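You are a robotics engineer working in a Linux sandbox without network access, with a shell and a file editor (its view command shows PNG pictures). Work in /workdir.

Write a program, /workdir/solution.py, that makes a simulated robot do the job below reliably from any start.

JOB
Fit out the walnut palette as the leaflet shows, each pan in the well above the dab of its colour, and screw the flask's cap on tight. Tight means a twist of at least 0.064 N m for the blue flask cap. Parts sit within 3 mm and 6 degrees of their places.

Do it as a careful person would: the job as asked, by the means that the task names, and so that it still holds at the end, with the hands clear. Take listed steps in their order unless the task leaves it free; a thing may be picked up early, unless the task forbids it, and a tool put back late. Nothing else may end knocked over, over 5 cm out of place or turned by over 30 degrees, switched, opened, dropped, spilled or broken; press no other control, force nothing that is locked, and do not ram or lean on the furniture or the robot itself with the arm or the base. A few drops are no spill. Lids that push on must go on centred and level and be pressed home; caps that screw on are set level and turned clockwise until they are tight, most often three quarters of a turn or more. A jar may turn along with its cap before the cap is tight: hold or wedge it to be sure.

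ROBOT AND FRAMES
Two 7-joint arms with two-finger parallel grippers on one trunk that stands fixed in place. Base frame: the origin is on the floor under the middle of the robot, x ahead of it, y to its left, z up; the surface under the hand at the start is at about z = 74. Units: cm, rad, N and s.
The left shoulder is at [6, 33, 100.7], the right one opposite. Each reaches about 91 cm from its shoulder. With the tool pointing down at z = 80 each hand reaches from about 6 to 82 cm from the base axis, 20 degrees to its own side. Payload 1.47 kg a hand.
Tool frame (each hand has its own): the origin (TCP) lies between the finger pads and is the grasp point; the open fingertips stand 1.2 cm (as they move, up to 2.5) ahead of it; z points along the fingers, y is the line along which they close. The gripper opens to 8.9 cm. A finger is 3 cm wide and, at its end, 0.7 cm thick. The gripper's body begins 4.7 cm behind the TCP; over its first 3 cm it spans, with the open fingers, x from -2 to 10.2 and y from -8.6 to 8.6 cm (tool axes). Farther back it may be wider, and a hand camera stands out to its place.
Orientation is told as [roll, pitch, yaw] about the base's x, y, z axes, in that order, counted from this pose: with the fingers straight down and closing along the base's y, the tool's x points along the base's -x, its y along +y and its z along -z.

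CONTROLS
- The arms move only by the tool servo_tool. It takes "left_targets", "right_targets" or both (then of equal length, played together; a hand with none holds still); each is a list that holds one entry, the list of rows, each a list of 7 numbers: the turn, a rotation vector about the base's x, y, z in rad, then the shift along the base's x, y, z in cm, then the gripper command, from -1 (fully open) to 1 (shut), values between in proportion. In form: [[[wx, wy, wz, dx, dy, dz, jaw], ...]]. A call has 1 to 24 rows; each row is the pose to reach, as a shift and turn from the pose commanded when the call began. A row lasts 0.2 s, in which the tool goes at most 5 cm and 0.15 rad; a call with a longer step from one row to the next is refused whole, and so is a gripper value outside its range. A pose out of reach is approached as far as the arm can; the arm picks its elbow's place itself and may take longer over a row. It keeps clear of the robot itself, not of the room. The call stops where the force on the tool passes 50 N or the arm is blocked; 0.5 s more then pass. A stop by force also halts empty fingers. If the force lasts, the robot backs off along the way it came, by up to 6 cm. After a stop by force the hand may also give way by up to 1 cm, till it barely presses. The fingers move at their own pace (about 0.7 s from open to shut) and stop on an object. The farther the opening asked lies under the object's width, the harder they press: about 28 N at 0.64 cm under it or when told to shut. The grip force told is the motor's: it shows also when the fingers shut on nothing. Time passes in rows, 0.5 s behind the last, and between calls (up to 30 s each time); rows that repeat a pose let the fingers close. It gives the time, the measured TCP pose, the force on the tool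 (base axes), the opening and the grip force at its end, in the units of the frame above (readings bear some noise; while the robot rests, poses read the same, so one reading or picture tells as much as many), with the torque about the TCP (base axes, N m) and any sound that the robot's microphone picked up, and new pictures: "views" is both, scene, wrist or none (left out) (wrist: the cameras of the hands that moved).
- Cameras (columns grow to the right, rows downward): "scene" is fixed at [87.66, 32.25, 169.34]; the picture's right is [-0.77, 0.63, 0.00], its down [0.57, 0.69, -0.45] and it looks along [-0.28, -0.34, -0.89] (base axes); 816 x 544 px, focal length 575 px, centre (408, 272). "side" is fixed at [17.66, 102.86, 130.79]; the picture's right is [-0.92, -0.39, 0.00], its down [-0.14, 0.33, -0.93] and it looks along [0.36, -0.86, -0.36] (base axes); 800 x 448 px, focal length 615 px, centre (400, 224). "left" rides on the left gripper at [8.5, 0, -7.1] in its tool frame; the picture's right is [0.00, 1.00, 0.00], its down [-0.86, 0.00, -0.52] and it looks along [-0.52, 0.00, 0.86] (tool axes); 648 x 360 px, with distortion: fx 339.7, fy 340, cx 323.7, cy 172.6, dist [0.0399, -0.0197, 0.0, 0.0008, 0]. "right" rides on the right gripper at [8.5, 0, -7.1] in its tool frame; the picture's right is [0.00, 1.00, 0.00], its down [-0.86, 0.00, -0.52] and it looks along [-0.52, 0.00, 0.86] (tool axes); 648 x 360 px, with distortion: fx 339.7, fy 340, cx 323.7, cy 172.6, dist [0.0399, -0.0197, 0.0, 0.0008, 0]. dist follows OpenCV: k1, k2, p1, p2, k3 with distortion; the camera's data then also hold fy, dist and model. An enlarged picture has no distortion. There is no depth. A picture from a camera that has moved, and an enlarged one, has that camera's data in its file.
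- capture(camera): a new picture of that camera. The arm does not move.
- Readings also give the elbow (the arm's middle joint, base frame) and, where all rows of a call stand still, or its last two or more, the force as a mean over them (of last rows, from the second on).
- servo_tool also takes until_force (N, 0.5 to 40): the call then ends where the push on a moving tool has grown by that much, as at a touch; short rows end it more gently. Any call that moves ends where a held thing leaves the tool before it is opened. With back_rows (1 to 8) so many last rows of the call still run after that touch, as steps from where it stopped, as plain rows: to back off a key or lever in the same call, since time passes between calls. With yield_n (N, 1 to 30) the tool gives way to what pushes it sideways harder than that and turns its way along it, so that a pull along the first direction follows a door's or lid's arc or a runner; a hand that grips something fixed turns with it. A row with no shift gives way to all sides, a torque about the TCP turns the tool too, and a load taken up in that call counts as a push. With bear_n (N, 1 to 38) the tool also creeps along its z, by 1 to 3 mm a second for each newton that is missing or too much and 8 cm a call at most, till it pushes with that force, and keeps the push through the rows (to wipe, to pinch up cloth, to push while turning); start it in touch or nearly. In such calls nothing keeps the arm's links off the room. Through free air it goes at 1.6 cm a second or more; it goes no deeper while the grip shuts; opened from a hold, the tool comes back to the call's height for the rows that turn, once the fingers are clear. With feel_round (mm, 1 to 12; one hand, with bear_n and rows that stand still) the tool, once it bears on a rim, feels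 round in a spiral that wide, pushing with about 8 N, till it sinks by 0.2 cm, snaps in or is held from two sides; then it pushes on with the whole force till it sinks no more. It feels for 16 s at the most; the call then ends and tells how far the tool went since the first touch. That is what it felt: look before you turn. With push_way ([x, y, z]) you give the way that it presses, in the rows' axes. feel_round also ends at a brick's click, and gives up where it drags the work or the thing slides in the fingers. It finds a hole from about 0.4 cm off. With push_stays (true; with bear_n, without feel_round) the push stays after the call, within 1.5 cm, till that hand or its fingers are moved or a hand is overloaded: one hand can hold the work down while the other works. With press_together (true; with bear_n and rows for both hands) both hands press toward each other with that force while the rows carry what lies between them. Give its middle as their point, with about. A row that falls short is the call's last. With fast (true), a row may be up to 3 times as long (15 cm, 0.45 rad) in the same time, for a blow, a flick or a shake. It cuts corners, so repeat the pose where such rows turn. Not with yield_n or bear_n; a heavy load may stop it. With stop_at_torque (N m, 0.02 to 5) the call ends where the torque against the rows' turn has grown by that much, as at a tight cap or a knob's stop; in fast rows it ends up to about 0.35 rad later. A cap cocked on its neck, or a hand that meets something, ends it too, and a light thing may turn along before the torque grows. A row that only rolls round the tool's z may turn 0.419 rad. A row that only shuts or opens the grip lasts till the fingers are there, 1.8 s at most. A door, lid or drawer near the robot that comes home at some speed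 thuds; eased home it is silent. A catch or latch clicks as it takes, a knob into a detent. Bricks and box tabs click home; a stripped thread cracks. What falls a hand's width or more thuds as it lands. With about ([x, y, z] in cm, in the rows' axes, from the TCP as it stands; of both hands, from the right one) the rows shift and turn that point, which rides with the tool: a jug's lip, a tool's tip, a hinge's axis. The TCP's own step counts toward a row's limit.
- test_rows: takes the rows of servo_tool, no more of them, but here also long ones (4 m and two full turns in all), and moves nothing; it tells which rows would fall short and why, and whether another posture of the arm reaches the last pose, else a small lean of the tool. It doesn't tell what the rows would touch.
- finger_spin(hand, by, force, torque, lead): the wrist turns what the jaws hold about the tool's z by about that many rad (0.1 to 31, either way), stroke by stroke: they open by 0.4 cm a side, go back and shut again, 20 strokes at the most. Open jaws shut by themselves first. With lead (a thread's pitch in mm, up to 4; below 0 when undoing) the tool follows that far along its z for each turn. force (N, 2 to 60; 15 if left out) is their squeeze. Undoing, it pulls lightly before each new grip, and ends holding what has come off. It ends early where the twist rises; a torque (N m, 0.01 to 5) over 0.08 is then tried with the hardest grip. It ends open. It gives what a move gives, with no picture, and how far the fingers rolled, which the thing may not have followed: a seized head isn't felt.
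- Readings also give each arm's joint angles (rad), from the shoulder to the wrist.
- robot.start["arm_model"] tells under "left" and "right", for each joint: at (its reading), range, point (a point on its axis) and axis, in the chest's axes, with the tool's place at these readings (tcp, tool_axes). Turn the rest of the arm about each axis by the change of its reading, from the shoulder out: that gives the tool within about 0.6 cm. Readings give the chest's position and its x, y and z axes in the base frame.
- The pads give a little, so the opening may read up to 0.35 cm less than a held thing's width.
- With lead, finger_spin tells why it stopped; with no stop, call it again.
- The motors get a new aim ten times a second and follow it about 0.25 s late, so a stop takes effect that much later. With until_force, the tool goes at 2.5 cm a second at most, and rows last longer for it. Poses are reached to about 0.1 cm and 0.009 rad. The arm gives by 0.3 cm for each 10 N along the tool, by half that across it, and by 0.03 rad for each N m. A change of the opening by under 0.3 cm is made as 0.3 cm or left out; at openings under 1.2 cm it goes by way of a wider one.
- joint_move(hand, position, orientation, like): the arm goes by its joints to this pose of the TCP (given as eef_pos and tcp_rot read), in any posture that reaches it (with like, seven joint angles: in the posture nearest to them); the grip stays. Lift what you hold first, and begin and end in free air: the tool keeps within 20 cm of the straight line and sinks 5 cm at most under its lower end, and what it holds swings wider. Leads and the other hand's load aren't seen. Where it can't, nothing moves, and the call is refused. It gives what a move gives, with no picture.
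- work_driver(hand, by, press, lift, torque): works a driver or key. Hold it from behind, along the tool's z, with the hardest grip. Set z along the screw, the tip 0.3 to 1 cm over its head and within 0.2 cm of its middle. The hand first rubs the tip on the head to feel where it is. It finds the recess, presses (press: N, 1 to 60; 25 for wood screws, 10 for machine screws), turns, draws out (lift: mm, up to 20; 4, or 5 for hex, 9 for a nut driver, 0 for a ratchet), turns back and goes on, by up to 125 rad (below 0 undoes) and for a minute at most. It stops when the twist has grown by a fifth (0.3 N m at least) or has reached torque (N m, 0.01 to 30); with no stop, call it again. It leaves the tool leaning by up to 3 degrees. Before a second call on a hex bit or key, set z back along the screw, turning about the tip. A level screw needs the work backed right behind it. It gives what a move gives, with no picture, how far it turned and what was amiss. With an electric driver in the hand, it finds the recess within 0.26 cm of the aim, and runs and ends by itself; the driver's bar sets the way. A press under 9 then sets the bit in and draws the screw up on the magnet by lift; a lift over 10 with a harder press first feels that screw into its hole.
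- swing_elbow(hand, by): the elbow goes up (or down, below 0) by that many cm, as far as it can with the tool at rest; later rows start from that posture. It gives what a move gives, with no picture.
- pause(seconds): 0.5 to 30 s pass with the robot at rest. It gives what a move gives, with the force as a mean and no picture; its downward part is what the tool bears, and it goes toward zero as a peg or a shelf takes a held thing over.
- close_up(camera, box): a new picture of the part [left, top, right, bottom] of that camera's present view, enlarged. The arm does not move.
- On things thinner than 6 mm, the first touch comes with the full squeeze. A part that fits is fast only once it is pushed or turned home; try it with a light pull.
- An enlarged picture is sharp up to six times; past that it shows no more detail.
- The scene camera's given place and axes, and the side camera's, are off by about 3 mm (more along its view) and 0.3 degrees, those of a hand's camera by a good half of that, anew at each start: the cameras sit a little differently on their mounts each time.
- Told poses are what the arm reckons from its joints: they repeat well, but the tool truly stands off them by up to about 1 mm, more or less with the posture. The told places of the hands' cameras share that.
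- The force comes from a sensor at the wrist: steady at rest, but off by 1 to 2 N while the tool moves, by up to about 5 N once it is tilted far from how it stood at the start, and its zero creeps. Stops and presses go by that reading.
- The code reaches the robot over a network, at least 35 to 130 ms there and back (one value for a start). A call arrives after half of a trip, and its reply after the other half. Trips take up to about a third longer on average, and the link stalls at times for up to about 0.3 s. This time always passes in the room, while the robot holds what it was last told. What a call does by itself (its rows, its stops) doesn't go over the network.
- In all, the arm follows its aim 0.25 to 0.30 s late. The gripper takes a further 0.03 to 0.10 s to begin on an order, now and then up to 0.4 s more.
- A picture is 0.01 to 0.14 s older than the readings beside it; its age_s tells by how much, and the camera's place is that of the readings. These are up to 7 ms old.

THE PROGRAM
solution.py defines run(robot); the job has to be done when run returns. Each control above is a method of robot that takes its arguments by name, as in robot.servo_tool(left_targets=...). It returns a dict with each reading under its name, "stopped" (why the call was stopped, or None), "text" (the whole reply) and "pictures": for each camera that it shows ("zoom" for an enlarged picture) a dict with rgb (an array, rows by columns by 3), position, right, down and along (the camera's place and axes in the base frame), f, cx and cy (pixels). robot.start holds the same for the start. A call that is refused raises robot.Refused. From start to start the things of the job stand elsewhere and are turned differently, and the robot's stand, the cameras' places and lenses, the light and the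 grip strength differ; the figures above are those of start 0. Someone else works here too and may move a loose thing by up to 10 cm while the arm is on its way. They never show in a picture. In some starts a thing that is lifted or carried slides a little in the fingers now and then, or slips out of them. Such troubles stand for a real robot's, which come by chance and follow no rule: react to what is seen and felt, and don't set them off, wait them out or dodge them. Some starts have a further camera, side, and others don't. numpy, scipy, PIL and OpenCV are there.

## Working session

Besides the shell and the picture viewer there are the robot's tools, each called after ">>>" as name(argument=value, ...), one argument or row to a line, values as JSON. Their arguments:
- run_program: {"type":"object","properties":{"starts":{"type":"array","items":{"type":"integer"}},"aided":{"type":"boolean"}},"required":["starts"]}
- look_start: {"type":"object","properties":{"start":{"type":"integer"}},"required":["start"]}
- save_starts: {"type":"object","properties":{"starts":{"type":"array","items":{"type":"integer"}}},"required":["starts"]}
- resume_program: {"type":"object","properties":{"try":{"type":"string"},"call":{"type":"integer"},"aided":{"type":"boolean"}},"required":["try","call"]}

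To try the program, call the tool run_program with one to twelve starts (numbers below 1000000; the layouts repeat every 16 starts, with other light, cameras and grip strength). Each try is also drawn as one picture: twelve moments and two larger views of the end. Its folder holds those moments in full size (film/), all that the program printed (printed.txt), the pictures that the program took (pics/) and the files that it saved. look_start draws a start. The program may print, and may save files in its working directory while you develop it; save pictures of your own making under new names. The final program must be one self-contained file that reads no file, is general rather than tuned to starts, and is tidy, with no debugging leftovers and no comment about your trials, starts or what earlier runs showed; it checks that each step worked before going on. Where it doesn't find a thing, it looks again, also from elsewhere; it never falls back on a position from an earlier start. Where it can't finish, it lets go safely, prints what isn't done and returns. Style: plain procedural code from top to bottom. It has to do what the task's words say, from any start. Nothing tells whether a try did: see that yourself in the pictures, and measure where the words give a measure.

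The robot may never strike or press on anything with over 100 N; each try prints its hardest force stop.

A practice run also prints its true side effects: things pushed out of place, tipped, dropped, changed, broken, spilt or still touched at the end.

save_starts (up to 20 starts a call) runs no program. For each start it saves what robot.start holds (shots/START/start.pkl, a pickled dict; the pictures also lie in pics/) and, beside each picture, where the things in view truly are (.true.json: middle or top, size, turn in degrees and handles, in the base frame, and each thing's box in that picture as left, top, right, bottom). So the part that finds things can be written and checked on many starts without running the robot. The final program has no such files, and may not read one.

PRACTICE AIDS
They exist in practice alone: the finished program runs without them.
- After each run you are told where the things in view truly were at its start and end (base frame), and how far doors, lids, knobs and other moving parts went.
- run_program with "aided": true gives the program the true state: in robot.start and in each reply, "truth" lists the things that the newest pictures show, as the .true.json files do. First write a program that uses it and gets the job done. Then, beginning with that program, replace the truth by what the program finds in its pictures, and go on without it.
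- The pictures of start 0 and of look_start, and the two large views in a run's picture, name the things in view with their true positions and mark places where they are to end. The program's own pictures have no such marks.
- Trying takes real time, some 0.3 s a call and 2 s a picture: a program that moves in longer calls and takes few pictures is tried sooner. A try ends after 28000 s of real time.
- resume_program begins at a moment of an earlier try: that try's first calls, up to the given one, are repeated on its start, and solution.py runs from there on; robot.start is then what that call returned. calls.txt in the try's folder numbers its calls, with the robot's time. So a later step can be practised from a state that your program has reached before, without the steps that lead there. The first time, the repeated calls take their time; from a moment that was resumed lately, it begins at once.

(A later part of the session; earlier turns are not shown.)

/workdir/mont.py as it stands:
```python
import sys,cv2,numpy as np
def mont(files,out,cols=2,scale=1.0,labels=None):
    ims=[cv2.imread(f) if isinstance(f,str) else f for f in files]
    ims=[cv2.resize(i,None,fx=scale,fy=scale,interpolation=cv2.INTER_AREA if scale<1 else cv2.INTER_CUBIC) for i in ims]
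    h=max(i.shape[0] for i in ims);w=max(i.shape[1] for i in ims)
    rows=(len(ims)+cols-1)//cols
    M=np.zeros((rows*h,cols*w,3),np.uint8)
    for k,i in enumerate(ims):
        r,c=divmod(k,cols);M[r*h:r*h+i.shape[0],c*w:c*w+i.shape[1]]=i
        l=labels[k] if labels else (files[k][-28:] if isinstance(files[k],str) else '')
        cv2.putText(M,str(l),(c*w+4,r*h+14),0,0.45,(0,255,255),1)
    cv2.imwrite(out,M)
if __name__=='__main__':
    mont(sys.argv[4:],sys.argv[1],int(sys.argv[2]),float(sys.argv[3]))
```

View /workdir/tmp/a.png

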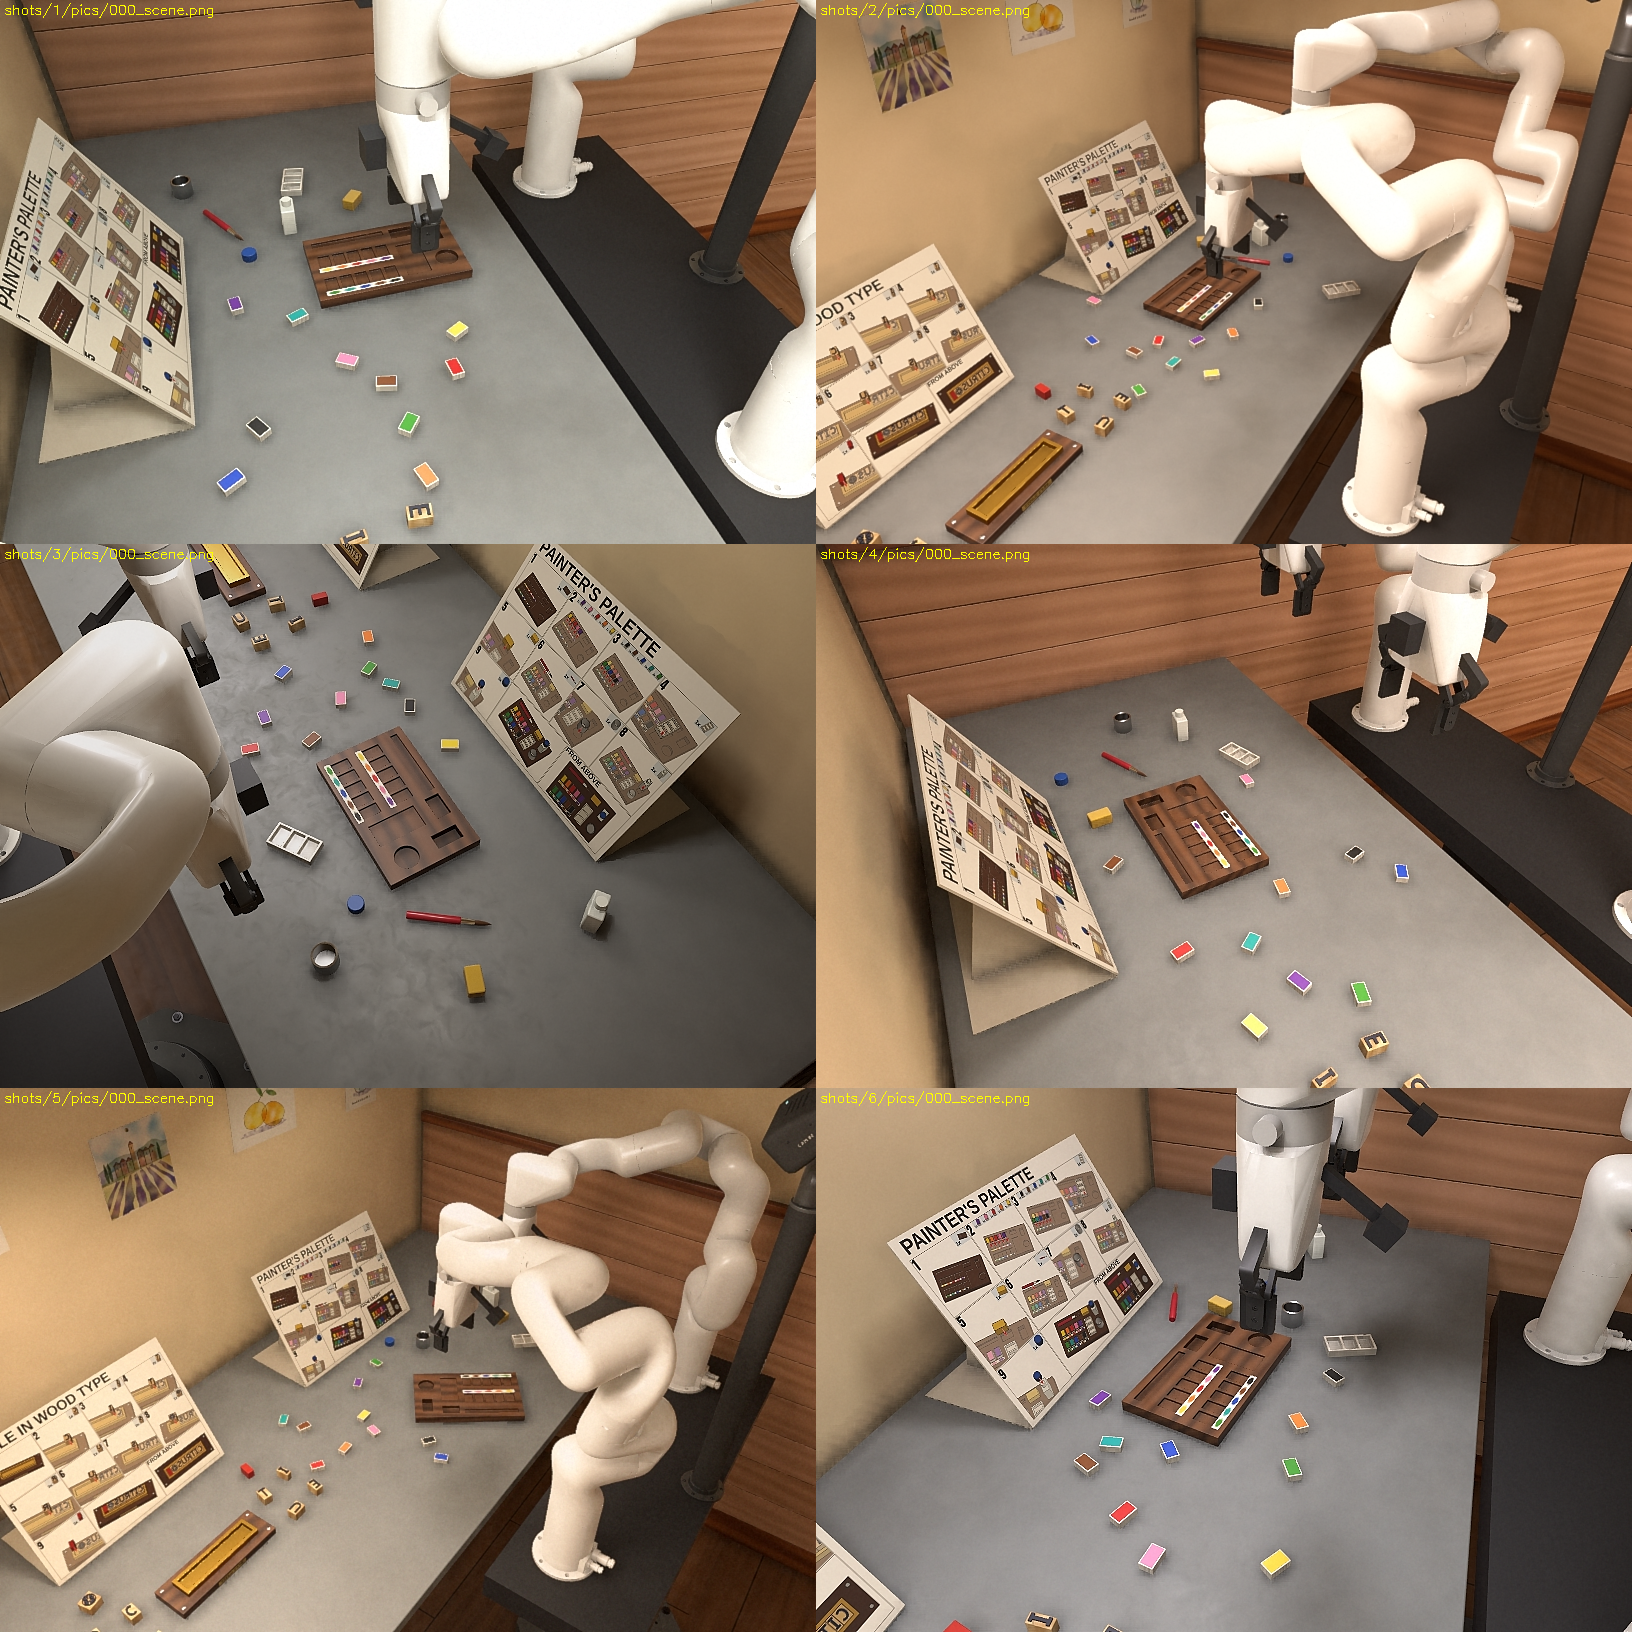

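View /workdir/tmp/b.png

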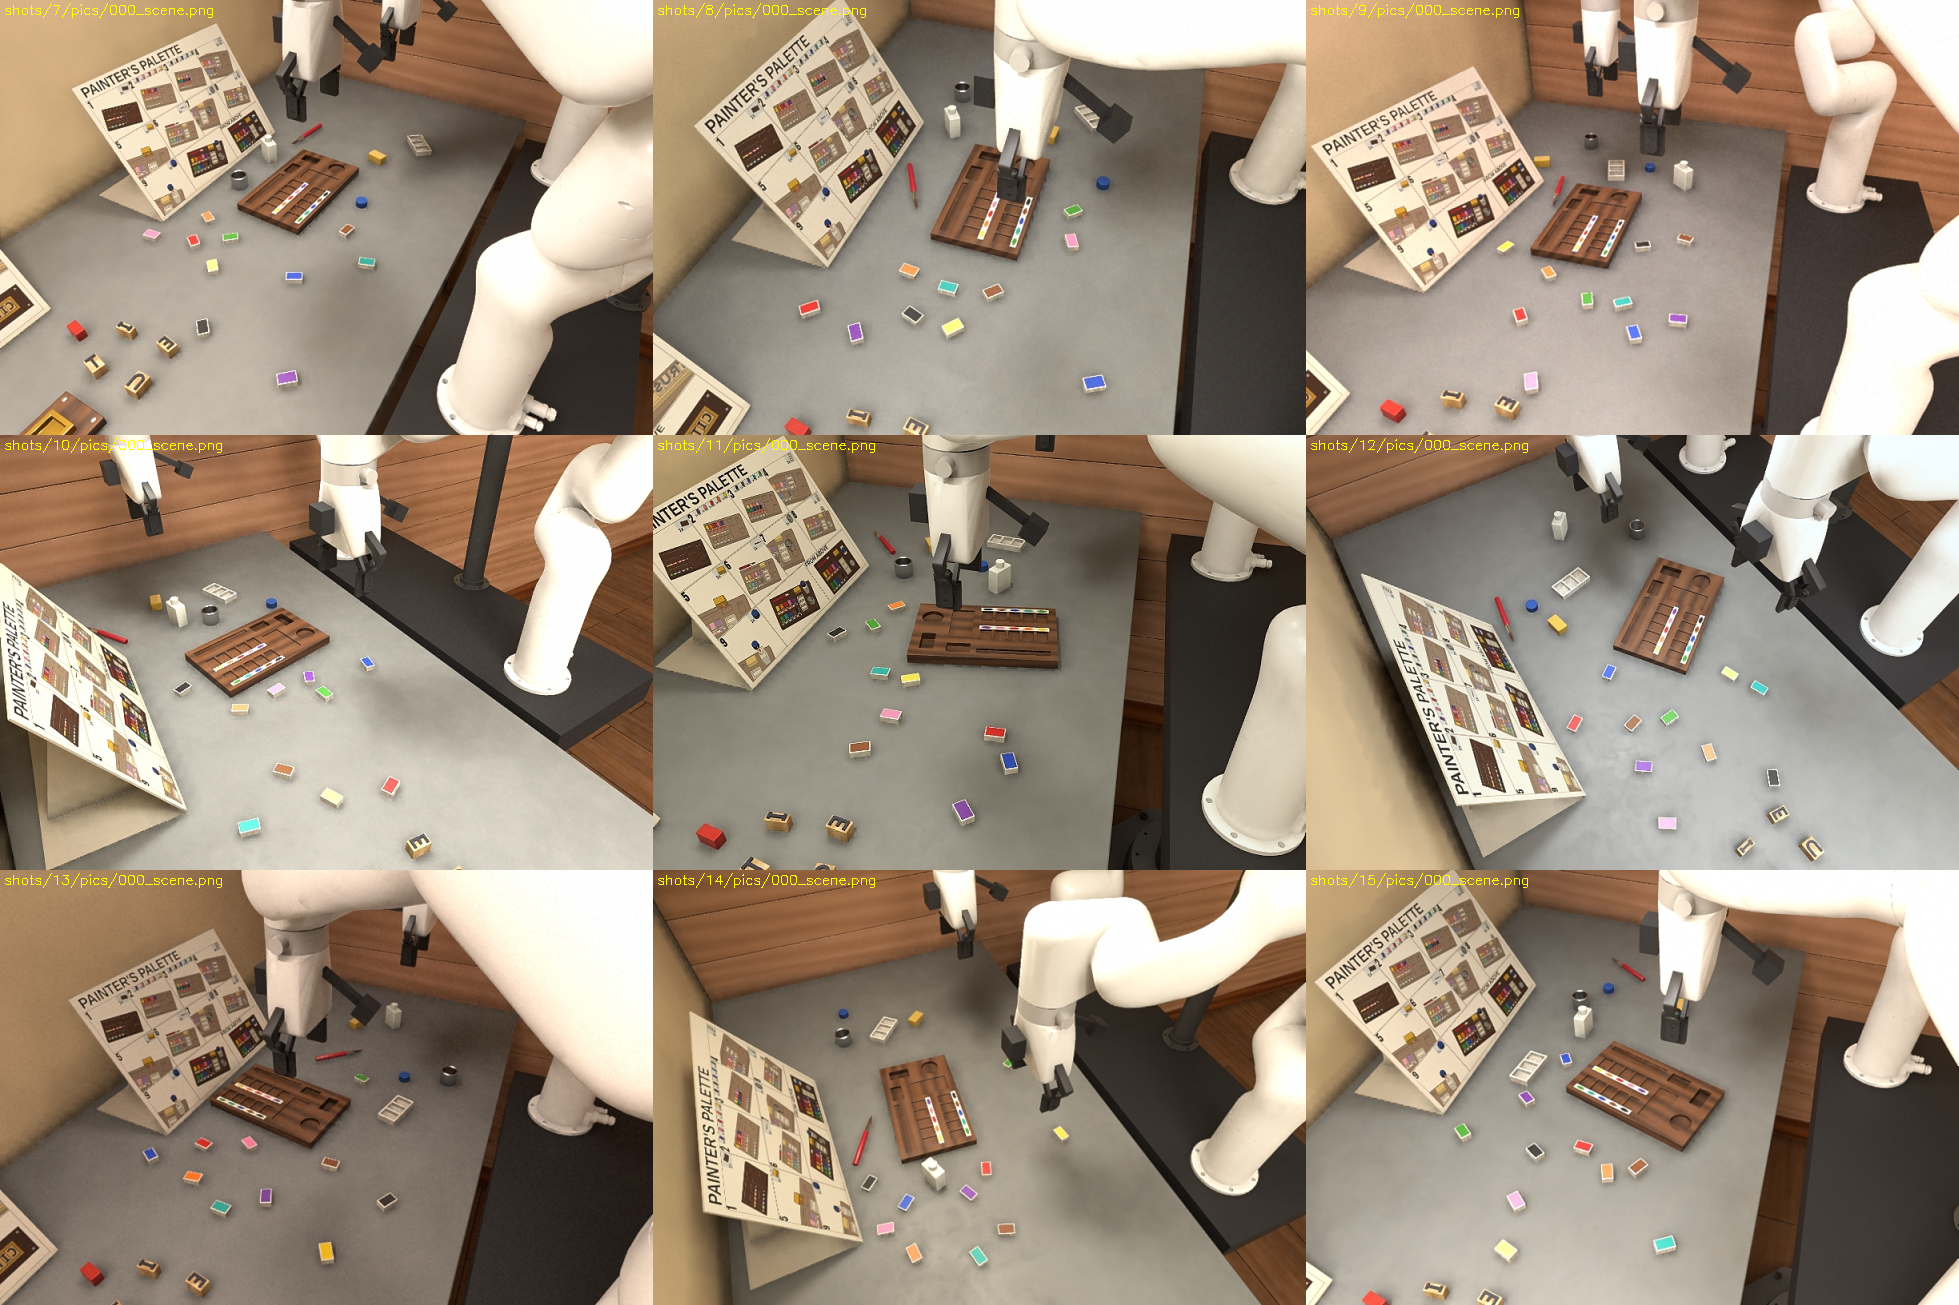

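```bash
cd /workdir; cat > solution.py <<'E'
import numpy as np, cv2, pickle
from scipy.spatial.transform import Rotation as Rot
def run(robot):
    print(robot.start.get('truth'))
    # right hand up and tilted to the leaflet
    r=robot.servo_tool(right_targets=[[[0,-0.1*i/2,0,i*0.5,0,0,-1] for i in range(1,9)]],views='wrist')
    print(r['text'])
    for box in ([100,100,324,230],[250,100,474,230],[400,100,624,230],[100,200,324,330],[250,200,474,330],[400,200,624,330]):
        r=robot.close_up(camera='right',box=box)
    print(r['text'], {k:(v if k!='rgb' else v.shape) for k,v in r['pictures']['zoom'].items()})
    for box in ([70,40,350,340],[70,100,210,220],[170,40,310,160],[100,180,240,300],[210,110,350,230]):
        r=robot.close_up(camera='scene',box=box)
    print(r['text'], {k:(v if k!='rgb' else v.shape) for k,v in r['pictures']['zoom'].items()})
E
```

```text
(no output)
```

>>> run_program(
  starts=[6],
  aided=true,
)

```text
start 6: the program ran to its end; ended at 4 s after 12 calls; force stops 0; side effects: none; picture: runs/002_start6/film.png
truly, at the start (base frame, cm): walnut palette middle [57.8, -4.0, 75.0], turned -97.0 degrees; yellow whole pan middle [39.0, 24.5, 74.6], turned -32.0 degrees; orange whole pan middle [42.4, 1.7, 74.6], turned 40.0 degrees; red whole pan middle [58.3, 24.4, 74.6], turned 160.0 degrees; pink whole pan middle [52.3, 28.7, 74.6], turned -6.0 degrees; purple whole pan middle [71.1, 7.4, 74.6], turned -13.0 degrees; green whole pan middle [41.0, 10.4, 74.6], turned 33.0 degrees; teal whole pan middle [65.2, 14.6, 74.6], turned -75.0 degrees; blue whole pan middle [57.2, 13.1, 74.6], turned -137.0 degrees; brown whole pan middle [66.6, 19.0, 74.6], turned -111.0 degrees; black whole pan middle [39.9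, -9.8, 74.6], turned 57.0 degrees; china mixing dish middle [39.2, -18.7, 74.7], turned -65.0 degrees; blotting sponge middle [63.1, -21.5, 75.1], turned 162.0 degrees; steel water cup middle [50.2, -22.6, 75.6], turned -6.0 degrees; water flask middle [52.3, -47.8, 77.2], turned -150.0 degrees; travel brush middle [71.9, -21.2, 74.6], turned -69.0 degrees
truly, at the end (base frame, cm): walnut palette middle [57.8, -4.0, 75.0], turned -97.0 degrees; yellow whole pan middle [39.0, 24.5, 74.6], turned -32.0 degrees; orange whole pan middle [42.4, 1.7, 74.6], turned 40.0 degrees; red whole pan middle [58.3, 24.4, 74.6], turned 160.0 degrees; pink whole pan middle [52.3, 28.7, 74.6], turned -6.0 degrees; purple whole pan middle [71.1, 7.4, 74.6], turned -13.0 degrees; green whole pan middle [41.0, 10.4, 74.6], turned 33.0 degrees; teal whole pan middle [65.2, 14.6, 74.6], turned -75.0 degrees; blue whole pan middle [57.2, 13.1, 74.6], turned -137.0 degrees; brown whole pan middle [66.6, 19.0, 74.6], turned -111.0 degrees; black whole pan middle [39.9, -9.8, 74.6], turned 57.0 degrees; china mixing dish middle [39.2, -18.7, 74.7], turned -65.0 degrees; blotting sponge middle [63.1, -21.5, 75.1], turned 162.0 degrees; steel water cup middle [50.2, -22.6, 75.6], turned -6.0 degrees; water flask middle [52.3, -47.8, 77.2], turned -150.0 degrees; travel brush middle [71.9, -21.2, 74.6], turned -69.0 degrees
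 'tilt': 0, 'foot_top_z': [74.0, 75.2]}, {'name': 'blue whole pan', 'centre': [57.2, 13.1, 74.6], 'size': [1.9, 3.0, 1.2], 'yaw': -137.0, 'tilt': 0, 'foot_top_z': [74.0, 75.2]}, {'name': 'brown whole pan', 'centre': [66.6, 19.0, 74.6], 'size': [1.9, 3.0, 1.2], 'yaw': -111.0, 'tilt': 0, 'foot_top_z': [74.0, 75.2]}, {'name': 'black whole pan', 'centre': [39.9, -9.8, 74.6], 'size': [1.9, 3.0, 1.2], 'yaw': 57.0, 'tilt': 0, 'foot_top_z': [74.0, 75.2]}, {'name': 'china mixing dish', 'centre': [39.2, -18.7, 74.7], 'size': [4.0, 8.0, 1.4], 'yaw': -65.0, 'tilt': 0, 'foot_top_z': [74.0, 75.4]}, {'name': 'blotting sponge', 'centre': [63.1, -21.5, 75.1], 'size': [4.0, 2.4, 2.2], 'yaw': 162.0, 'tilt': 0, 'foot_top_z': [74.0, 76.2]}, {'name': 'steel water cup', 'centre': [50.2, -22.6, 75.6], 'size': [3.8, 3.8, 3.2], 'yaw': -6.0, 'tilt': 0, 'foot_top_z': [74.0, 77.2]}, {'name': 'water flask', 'centre': [52.3, -47.8, 77.2], 'size': [2.4, 4.4, 6.4], 'yaw': -150.0, 'tilt': 0, 'foot_top_z': [74.0, 80.4]}, {'name': 'travel brush', 'centre': [71.9, -21.2, 74.6], 'size': [12.5, 1.1, 1.1], 'yaw': -69.0, 'tilt': 0, 'foot_top_z': [74.0, 75.1]}]
t: 2.3
left_eef_pos: [43.45, 15.88, 104.76]
left_tcp_rot: [0.0, 0.0, 0.0]
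left_contact_force: [-0.1, -0.1, 0.2]
left_moment: [0.0, -0.01, 0.01]
left_width: 8.87
left_finger_force: 0.1
left_joint angles: [0.698, -0.236, -0.241, 2.049, -0.058, 1.323, -2.662]
left_elbow: [5.41, 35.21, 130.41]
right_eef_pos: [47.72, -14.87, 104.45]
right_tcp_rot: [0.0, -0.394, 0.0]
right_contact_force: [-0.2, 0.2, 0.0]
right_moment: [-0.06, -0.03, 0.01]
right_width: 8.87
right_finger_force: 0.1
right_joint angles: [1.311, -0.461, -0.703, 2.255, -0.627, 0.993, -2.248]
right_elbow: [6.79, -43.01, 128.69]
right joints allow a turn about the tool's z of: [6.283, -1.047]
chest position: [-0.01, 0.01, 100.68]
chest axes: [[1.0, 0.0, 0.0], [0.0, 1.0, 0.0], [0.0, 0.0, 1.0]]
2.79 times; it has an f, cx and cy of its own {'position': array([ 37.09, -14.81, 107.75]), 'right': array([-2.8e-03,  1.0e+00,  7.0e-04]), 'down': array([0.5913, 0.0011, 0.8065]), 'along': array([ 0.8065,  0.0026, -0.5913]), 'f': 946.3, 'cx': -190.9, 'cy': -74.8, 'age_s': 0.028, 'rgb': (359, 648, 3)}
4.53 times; it has an f, cx and cy of its own {'position': array([ 30.64,  63.65, 136.02]), 'right': array([-0.9361, -0.3517,  0.    ]), 'down': array([-0.2209,  0.5879, -0.7782]), 'along': array([ 0.2737, -0.7285, -0.628 ]), 'f': 2777.8, 'cx': 988.3, 'cy': 734.4, 'age_s': 0.051, 'rgb': (544, 816, 3)}
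```

```bash
cd /workdir; ls -R runs/002_start6; cat runs/002_start6/calls.txt | cut -c1-200; cd runs/002_start6/pics; python3 ../../../mont.py ../../../tmp/a.png 2 1 $(ls *.png | head -20 | grep -v 000_)
```

```text
runs/002_start6:
calls.txt
film
film.png
pics
printed.txt
solution.py

runs/002_start6/film:
00_0s.png
01_0s.png
02_0s.png
03_0s.png
04_0s.png
05_0s.png
06_4s.png
07_4s.png
08_4s.png
09_4s.png
10_4s.png
11_4s.png

runs/002_start6/pics:
000_left.json
000_left.png
000_right.json
000_right.png
000_scene.json
000_scene.png
000_side.json
000_side.png
001_right.json
001_right.png
002_zoom.json
002_zoom.png
003_zoom.json
003_zoom.png
004_zoom.json
004_zoom.png
005_zoom.json
005_zoom.png
006_zoom.json
006_zoom.png
007_zoom.json
007_zoom.png
008_zoom.json
008_zoom.png
009_zoom.json
009_zoom.png
010_zoom.json
010_zoom.png
011_zoom.json
011_zoom.png
012_zoom.json
012_zoom.png
1 2.3 s servo_tool
2 2.4 s close_up
3 2.6 s close_up
4 2.8 s close_up
5 2.9 s close_up
6 3.1 s close_up
7 3.2 s close_up
8 3.4 s close_up
9 3.5 s close_up
10 3.7 s close_up
11 3.8 s close_up
12 4.0 s close_up
```

View /workdir/tmp/a.png

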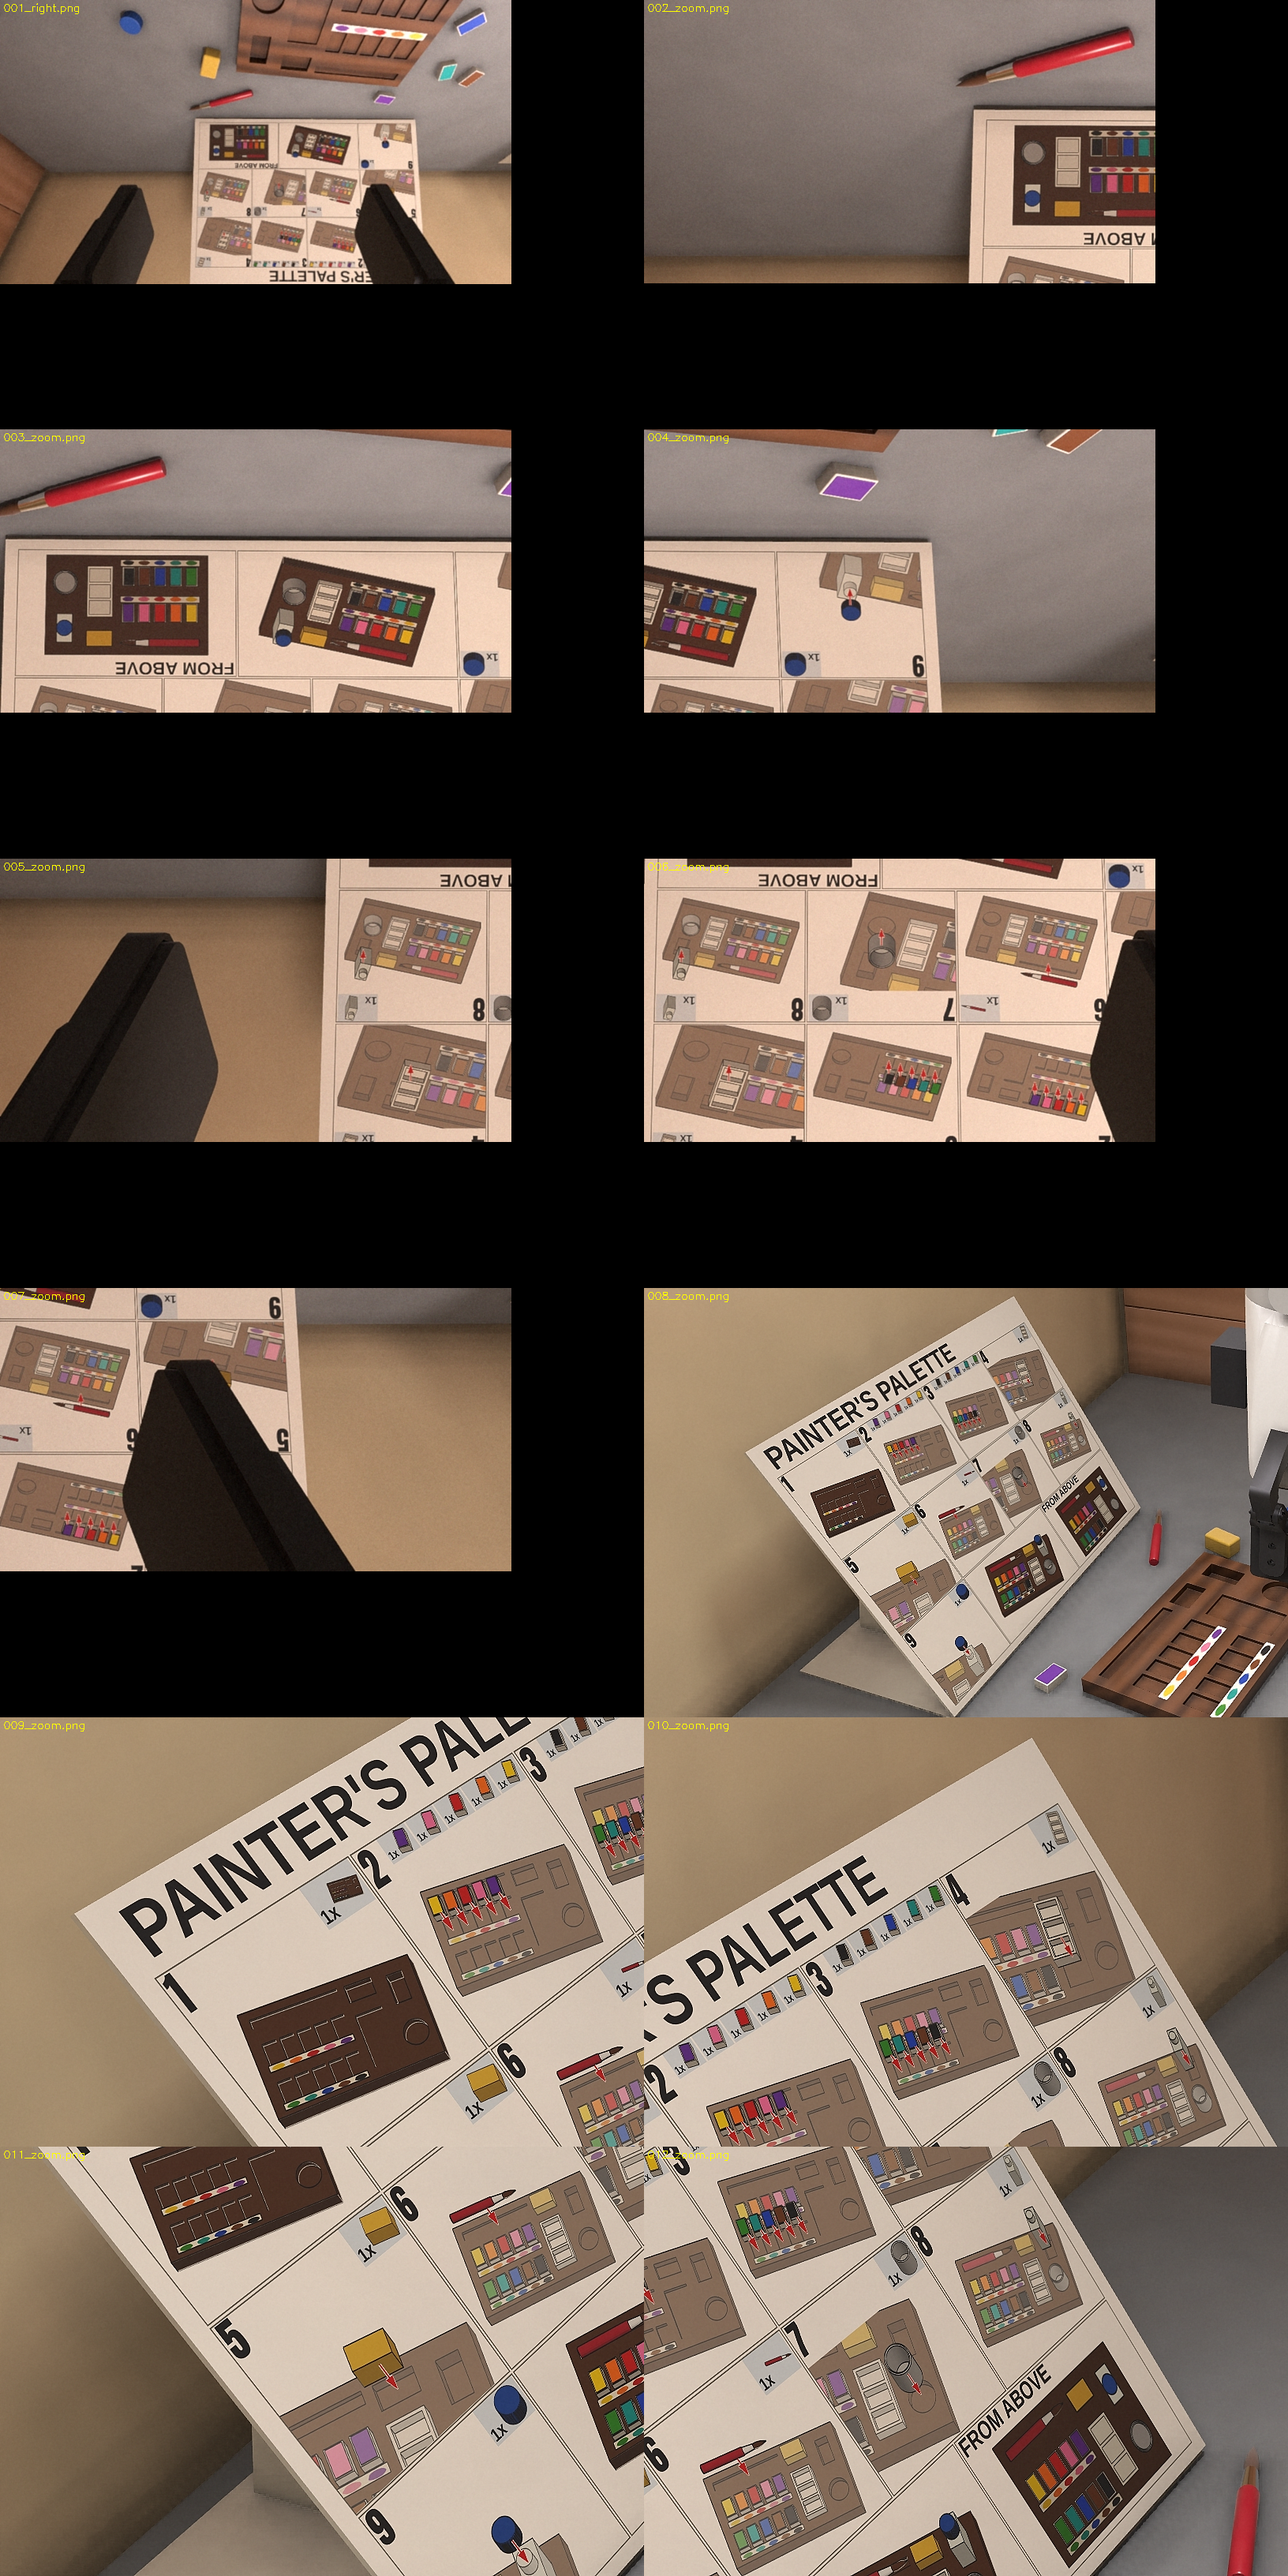

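```bash
cd /workdir; python3 - <<'E'
import pickle,numpy as np
from scipy.spatial.transform import Rotation as Rot
np.set_printoptions(precision=4,suppress=True,linewidth=200)
D=np.diag([-1.,1,-1])
for s in range(16):
    st=pickle.load(open(f'shots/{s}/start.pkl','rb'))
    for h in ('left','right'):
        p=st['pictures'][h];R=Rot.from_euler('xyz',st[h+'_tcp_rot']).as_matrix()@D
        print(s,h[0],R.T@(p['position']-st[h+'_eef_pos']),R.T@p['right'],R.T@p['along'],p['f'],p.get('fy'),p['cx'],p['cy'],p.get('dist'),p.get('model'),p['rgb'].shape, st[h+'_tcp_rot'], list(st['pictures']) if h=='left' else '')
E
python3 mont.py tmp/a.png 3 1 shots/{1,2,3,5,10,12,13,14,15}/pics/000_right.png
```

```text
0 l [ 8.4099  0.0468 -7.01  ] [ 0.0007  1.     -0.001 ] [-0.5174  0.0012  0.8558] 339.7 340.0 323.7 172.6 [ 0.0399 -0.0197  0.      0.0008  0.    ] radial (360, 648, 3) [0.0, 0.0, 0.002] ['scene', 'right', 'left', 'side']
0 r [ 8.54   -0.0029 -7.1   ] [ 0.0011  1.     -0.0008] [-0.5171  0.0014  0.8559] 339.7 340.0 323.7 172.6 [ 0.0399 -0.0197  0.      0.0008  0.    ] radial (360, 648, 3) [0.0, 0.0, 0.002] 
1 l [ 8.58    0.0172 -7.01  ] [-0.0017  1.      0.0012] [-0.5173 -0.0018  0.8558] 339.7 340.0 323.7 172.6 [ 0.0399 -0.0197  0.      0.0008  0.    ] radial (360, 648, 3) [0.0, 0.0, 0.002] ['scene', 'right', 'left', 'side']
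1 r [ 8.45 -0.04 -7.12] [-0.0004  1.      0.001 ] [-0.518  -0.001   0.8554] 339.7 340.0 323.7 172.6 [ 0.0399 -0.0197  0.      0.0008  0.    ] radial (360, 648, 3) [0.0, 0.0, 0.0] 
2 l [ 8.4101 -0.0332 -7.04  ] [-0.0002  1.      0.0008] [-0.5163 -0.0008  0.8564] 339.7 340.0 323.7 172.6 [ 0.0399 -0.0197  0.      0.0008  0.    ] radial (360, 648, 3) [0.0, 0.0, 0.002] ['scene', 'right', 'left', 'side']
2 r [ 8.5657  0.04   -7.1371] [0.0003 1.     0.0016] [-0.5156 -0.0012  0.8569] 339.7 340.0 323.7 172.6 [ 0.0399 -0.0197  0.      0.0008  0.    ] radial (360, 648, 3) [0.0, -0.002, 0.0] 
3 l [ 8.58 -0.01 -7.02] [0.0012 1.     0.0005] [-0.517   0.0001  0.856 ] 339.7 340.0 323.7 172.6 [ 0.0399 -0.0197  0.      0.0008  0.    ] radial (360, 648, 3) [0.0, 0.0, 0.0] ['scene', 'right', 'left', 'side']
3 r [ 8.45  0.01 -7.1 ] [0.0021 1.     0.0004] [-0.5171  0.0007  0.856 ] 339.7 340.0 323.7 172.6 [ 0.0399 -0.0197  0.      0.0008  0.    ] radial (360, 648, 3) [0.0, 0.0, 0.0] 
4 l [ 8.5387 -0.0842 -7.0156] [0.002  1.     0.0002] [-0.5169  0.0009  0.8561] 339.7 340.0 323.7 172.6 [ 0.0399 -0.0197  0.      0.0008  0.    ] radial (360, 648, 3) [0.0, -0.003, -0.004] ['scene', 'right', 'left', 'side']
4 r [ 8.4658  0.03   -7.1169] [-0.0001  1.      0.0004] [-0.5169 -0.0004  0.856 ] 339.7 340.0 323.7 172.6 [ 0.0399 -0.0197  0.      0.0008  0.    ] radial (360, 648, 3) [0.0, -0.002, 0.0] 
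5 l [ 8.5199  0.067  -7.02  ] [ 0.0001  1.     -0.0008] [-0.5168  0.0008  0.8561] 339.7 340.0 323.7 172.6 [ 0.0399 -0.0197  0.      0.0008  0.    ] radial (360, 648, 3) [0.0, 0.0, 0.002] ['scene', 'right', 'left', 'side']
5 r [ 8.49 -0.06 -7.11] [0.0011 1.     0.0007] [-0.5164  0.      0.8564] 339.7 340.0 323.7 172.6 [ 0.0399 -0.0197  0.      0.0008  0.    ] radial (360, 648, 3) [0.0, 0.0, 0.0] 
6 l [ 8.43 -0.01 -7.02] [0.0024 1.     0.0002] [-0.5179  0.0011  0.8554] 339.7 340.0 323.7 172.6 [ 0.0399 -0.0197  0.      0.0008  0.    ] radial (360, 648, 3) [0.0, 0.0, 0.0] ['scene', 'right', 'left', 'side']
6 r [ 8.5499  0.0371 -7.13  ] [ 0.0018  1.     -0.0002] [-0.5172  0.0011  0.8558] 339.7 340.0 323.7 172.6 [ 0.0399 -0.0197  0.      0.0008  0.    ] radial (360, 648, 3) [0.0, 0.0, 0.002] 
7 l [ 8.52  0.06 -7.02] [ 0.0021  1.     -0.0001] [-0.5173  0.0012  0.8558] 339.7 340.0 323.7 172.6 [ 0.0399 -0.0197  0.      0.0008  0.    ] radial (360, 648, 3) [0.0, 0.0, 0.0] ['scene', 'right', 'left', 'side']
7 r [ 8.52 -0.04 -7.11] [0.0024 1.     0.0004] [-0.517   0.0009  0.8559] 339.7 340.0 323.7 172.6 [ 0.0399 -0.0197  0.      0.0008  0.    ] radial (360, 648, 3) [0.0, 0.0, 0.0] 
8 l [ 8.4901 -0.0089 -7.04  ] [0.0003 1.     0.0012] [-0.517  -0.0008  0.856 ] 339.7 340.0 323.7 172.6 [ 0.0399 -0.0197  0.      0.0008  0.    ] radial (360, 648, 3) [0.002, 0.0, 0.002] ['scene', 'right', 'left', 'side']
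8 r [ 8.56  0.04 -7.13] [ 0.001   1.     -0.0001] [-0.5178  0.0007  0.8555] 339.7 340.0 323.7 172.6 [ 0.0399 -0.0197  0.      0.0008  0.    ] radial (360, 648, 3) [0.0, 0.0, 0.0] 
9 l [ 8.494   0.0655 -7.003 ] [0.     1.     0.0003] [-0.5187 -0.0002  0.855 ] 339.7 340.0 323.7 172.6 [ 0.0399 -0.0197  0.      0.0008  0.    ] radial (360, 648, 3) [0.001, 0.002, 0.001] ['scene', 'right', 'left', 'side']
9 r [ 8.5743 -0.0271 -7.1028] [0.0003 1.     0.0005] [-0.519  -0.0003  0.8548] 339.7 340.0 323.7 172.6 [ 0.0399 -0.0197  0.      0.0008  0.    ] radial (360, 648, 3) [-0.002, 0.002, 0.002] 
10 l [ 8.54 -0.06 -7.04] [-0.0003  1.      0.0026] [-0.5187 -0.0025  0.8549] 339.7 340.0 323.7 172.6 [ 0.0399 -0.0197  0.      0.0008  0.    ] radial (360, 648, 3) [0.0, 0.0, 0.0] ['scene', 'right', 'left', 'side']
10 r [ 8.49  0.05 -7.13] [-0.002  1.     0.002] [-0.5184 -0.0027  0.8551] 339.7 340.0 323.7 172.6 [ 0.0399 -0.0197  0.      0.0008  0.    ] radial (360, 648, 3) [0.0, 0.0, 0.0] 
11 l [ 8.57   -0.0169 -7.02  ] [0.0001 1.     0.0007] [-0.5175 -0.0005  0.8556] 339.7 340.0 323.7 172.6 [ 0.0399 -0.0197  0.      0.0008  0.    ] radial (360, 648, 3) [-0.002, 0.0, 0.002] ['scene', 'right', 'left', 'side']
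11 r [ 8.49  0.   -7.11] [0.0005 1.     0.0008] [-0.5178 -0.0004  0.8556] 339.7 340.0 323.7 172.6 [ 0.0399 -0.0197  0.      0.0008  0.    ] radial (360, 648, 3) [0.0, 0.0, 0.0] 
12 l [ 8.54    0.0559 -7.0301] [ 0.0011  1.     -0.0014] [-0.5175  0.0017  0.8556] 339.7 340.0 323.7 172.6 [ 0.0399 -0.0197  0.      0.0008  0.    ] radial (360, 648, 3) [-0.002, 0.0, 0.0] ['scene', 'right', 'left', 'side']
12 r [ 8.533  -0.0215 -7.1286] [ 0.0007  1.     -0.    ] [-0.5185  0.0004  0.8551] 339.7 340.0 323.7 172.6 [ 0.0399 -0.0197  0.      0.0008  0.    ] radial (360, 648, 3) [0.003, -0.001, 0.002] 
13 l [ 8.5501 -0.0529 -7.03  ] [-0.0003  1.     -0.0005] [-0.5172  0.0003  0.8559] 339.7 340.0 323.7 172.6 [ 0.0399 -0.0197  0.      0.0008  0.    ] radial (360, 648, 3) [0.0, 0.0, 0.002] ['scene', 'right', 'left', 'side']
13 r [ 8.4585  0.0295 -7.1062] [-0.001   1.      0.0013] [-0.5185 -0.0016  0.8551] 339.7 340.0 323.7 172.6 [ 0.0399 -0.0197  0.      0.0008  0.    ] radial (360, 648, 3) [0.002, 0.004, 0.003] 
14 l [ 8.57    0.0071 -7.06  ] [-0.0014  1.      0.0021] [-0.5171 -0.0025  0.8559] 339.7 340.0 323.7 172.6 [ 0.0399 -0.0197  0.      0.0008  0.    ] radial (360, 648, 3) [0.0, 0.0, 0.002] ['scene', 'right', 'left', 'side']
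14 r [ 8.51 -0.03 -7.11] [0.     1.     0.0023] [-0.517 -0.002  0.856] 339.7 340.0 323.7 172.6 [ 0.0399 -0.0197  0.      0.0008  0.    ] radial (360, 648, 3) [0.0, 0.0, 0.0] 
15 l [ 8.59 -0.01 -7.01] [0.0009 1.     0.    ] [-0.5177  0.0004  0.8555] 339.7 340.0 323.7 172.6 [ 0.0399 -0.0197  0.      0.0008  0.    ] radial (360, 648, 3) [0.0, 0.0, 0.0] ['scene', 'right', 'left', 'side']
15 r [ 8.44 -0.02 -7.11] [ 0.0007  1.     -0.0003] [-0.5174  0.0006  0.8558] 339.7 340.0 323.7 172.6 [ 0.0399 -0.0197  0.      0.0008  0.    ] radial (360, 648, 3) [0.0, 0.0, 0.0] 
```

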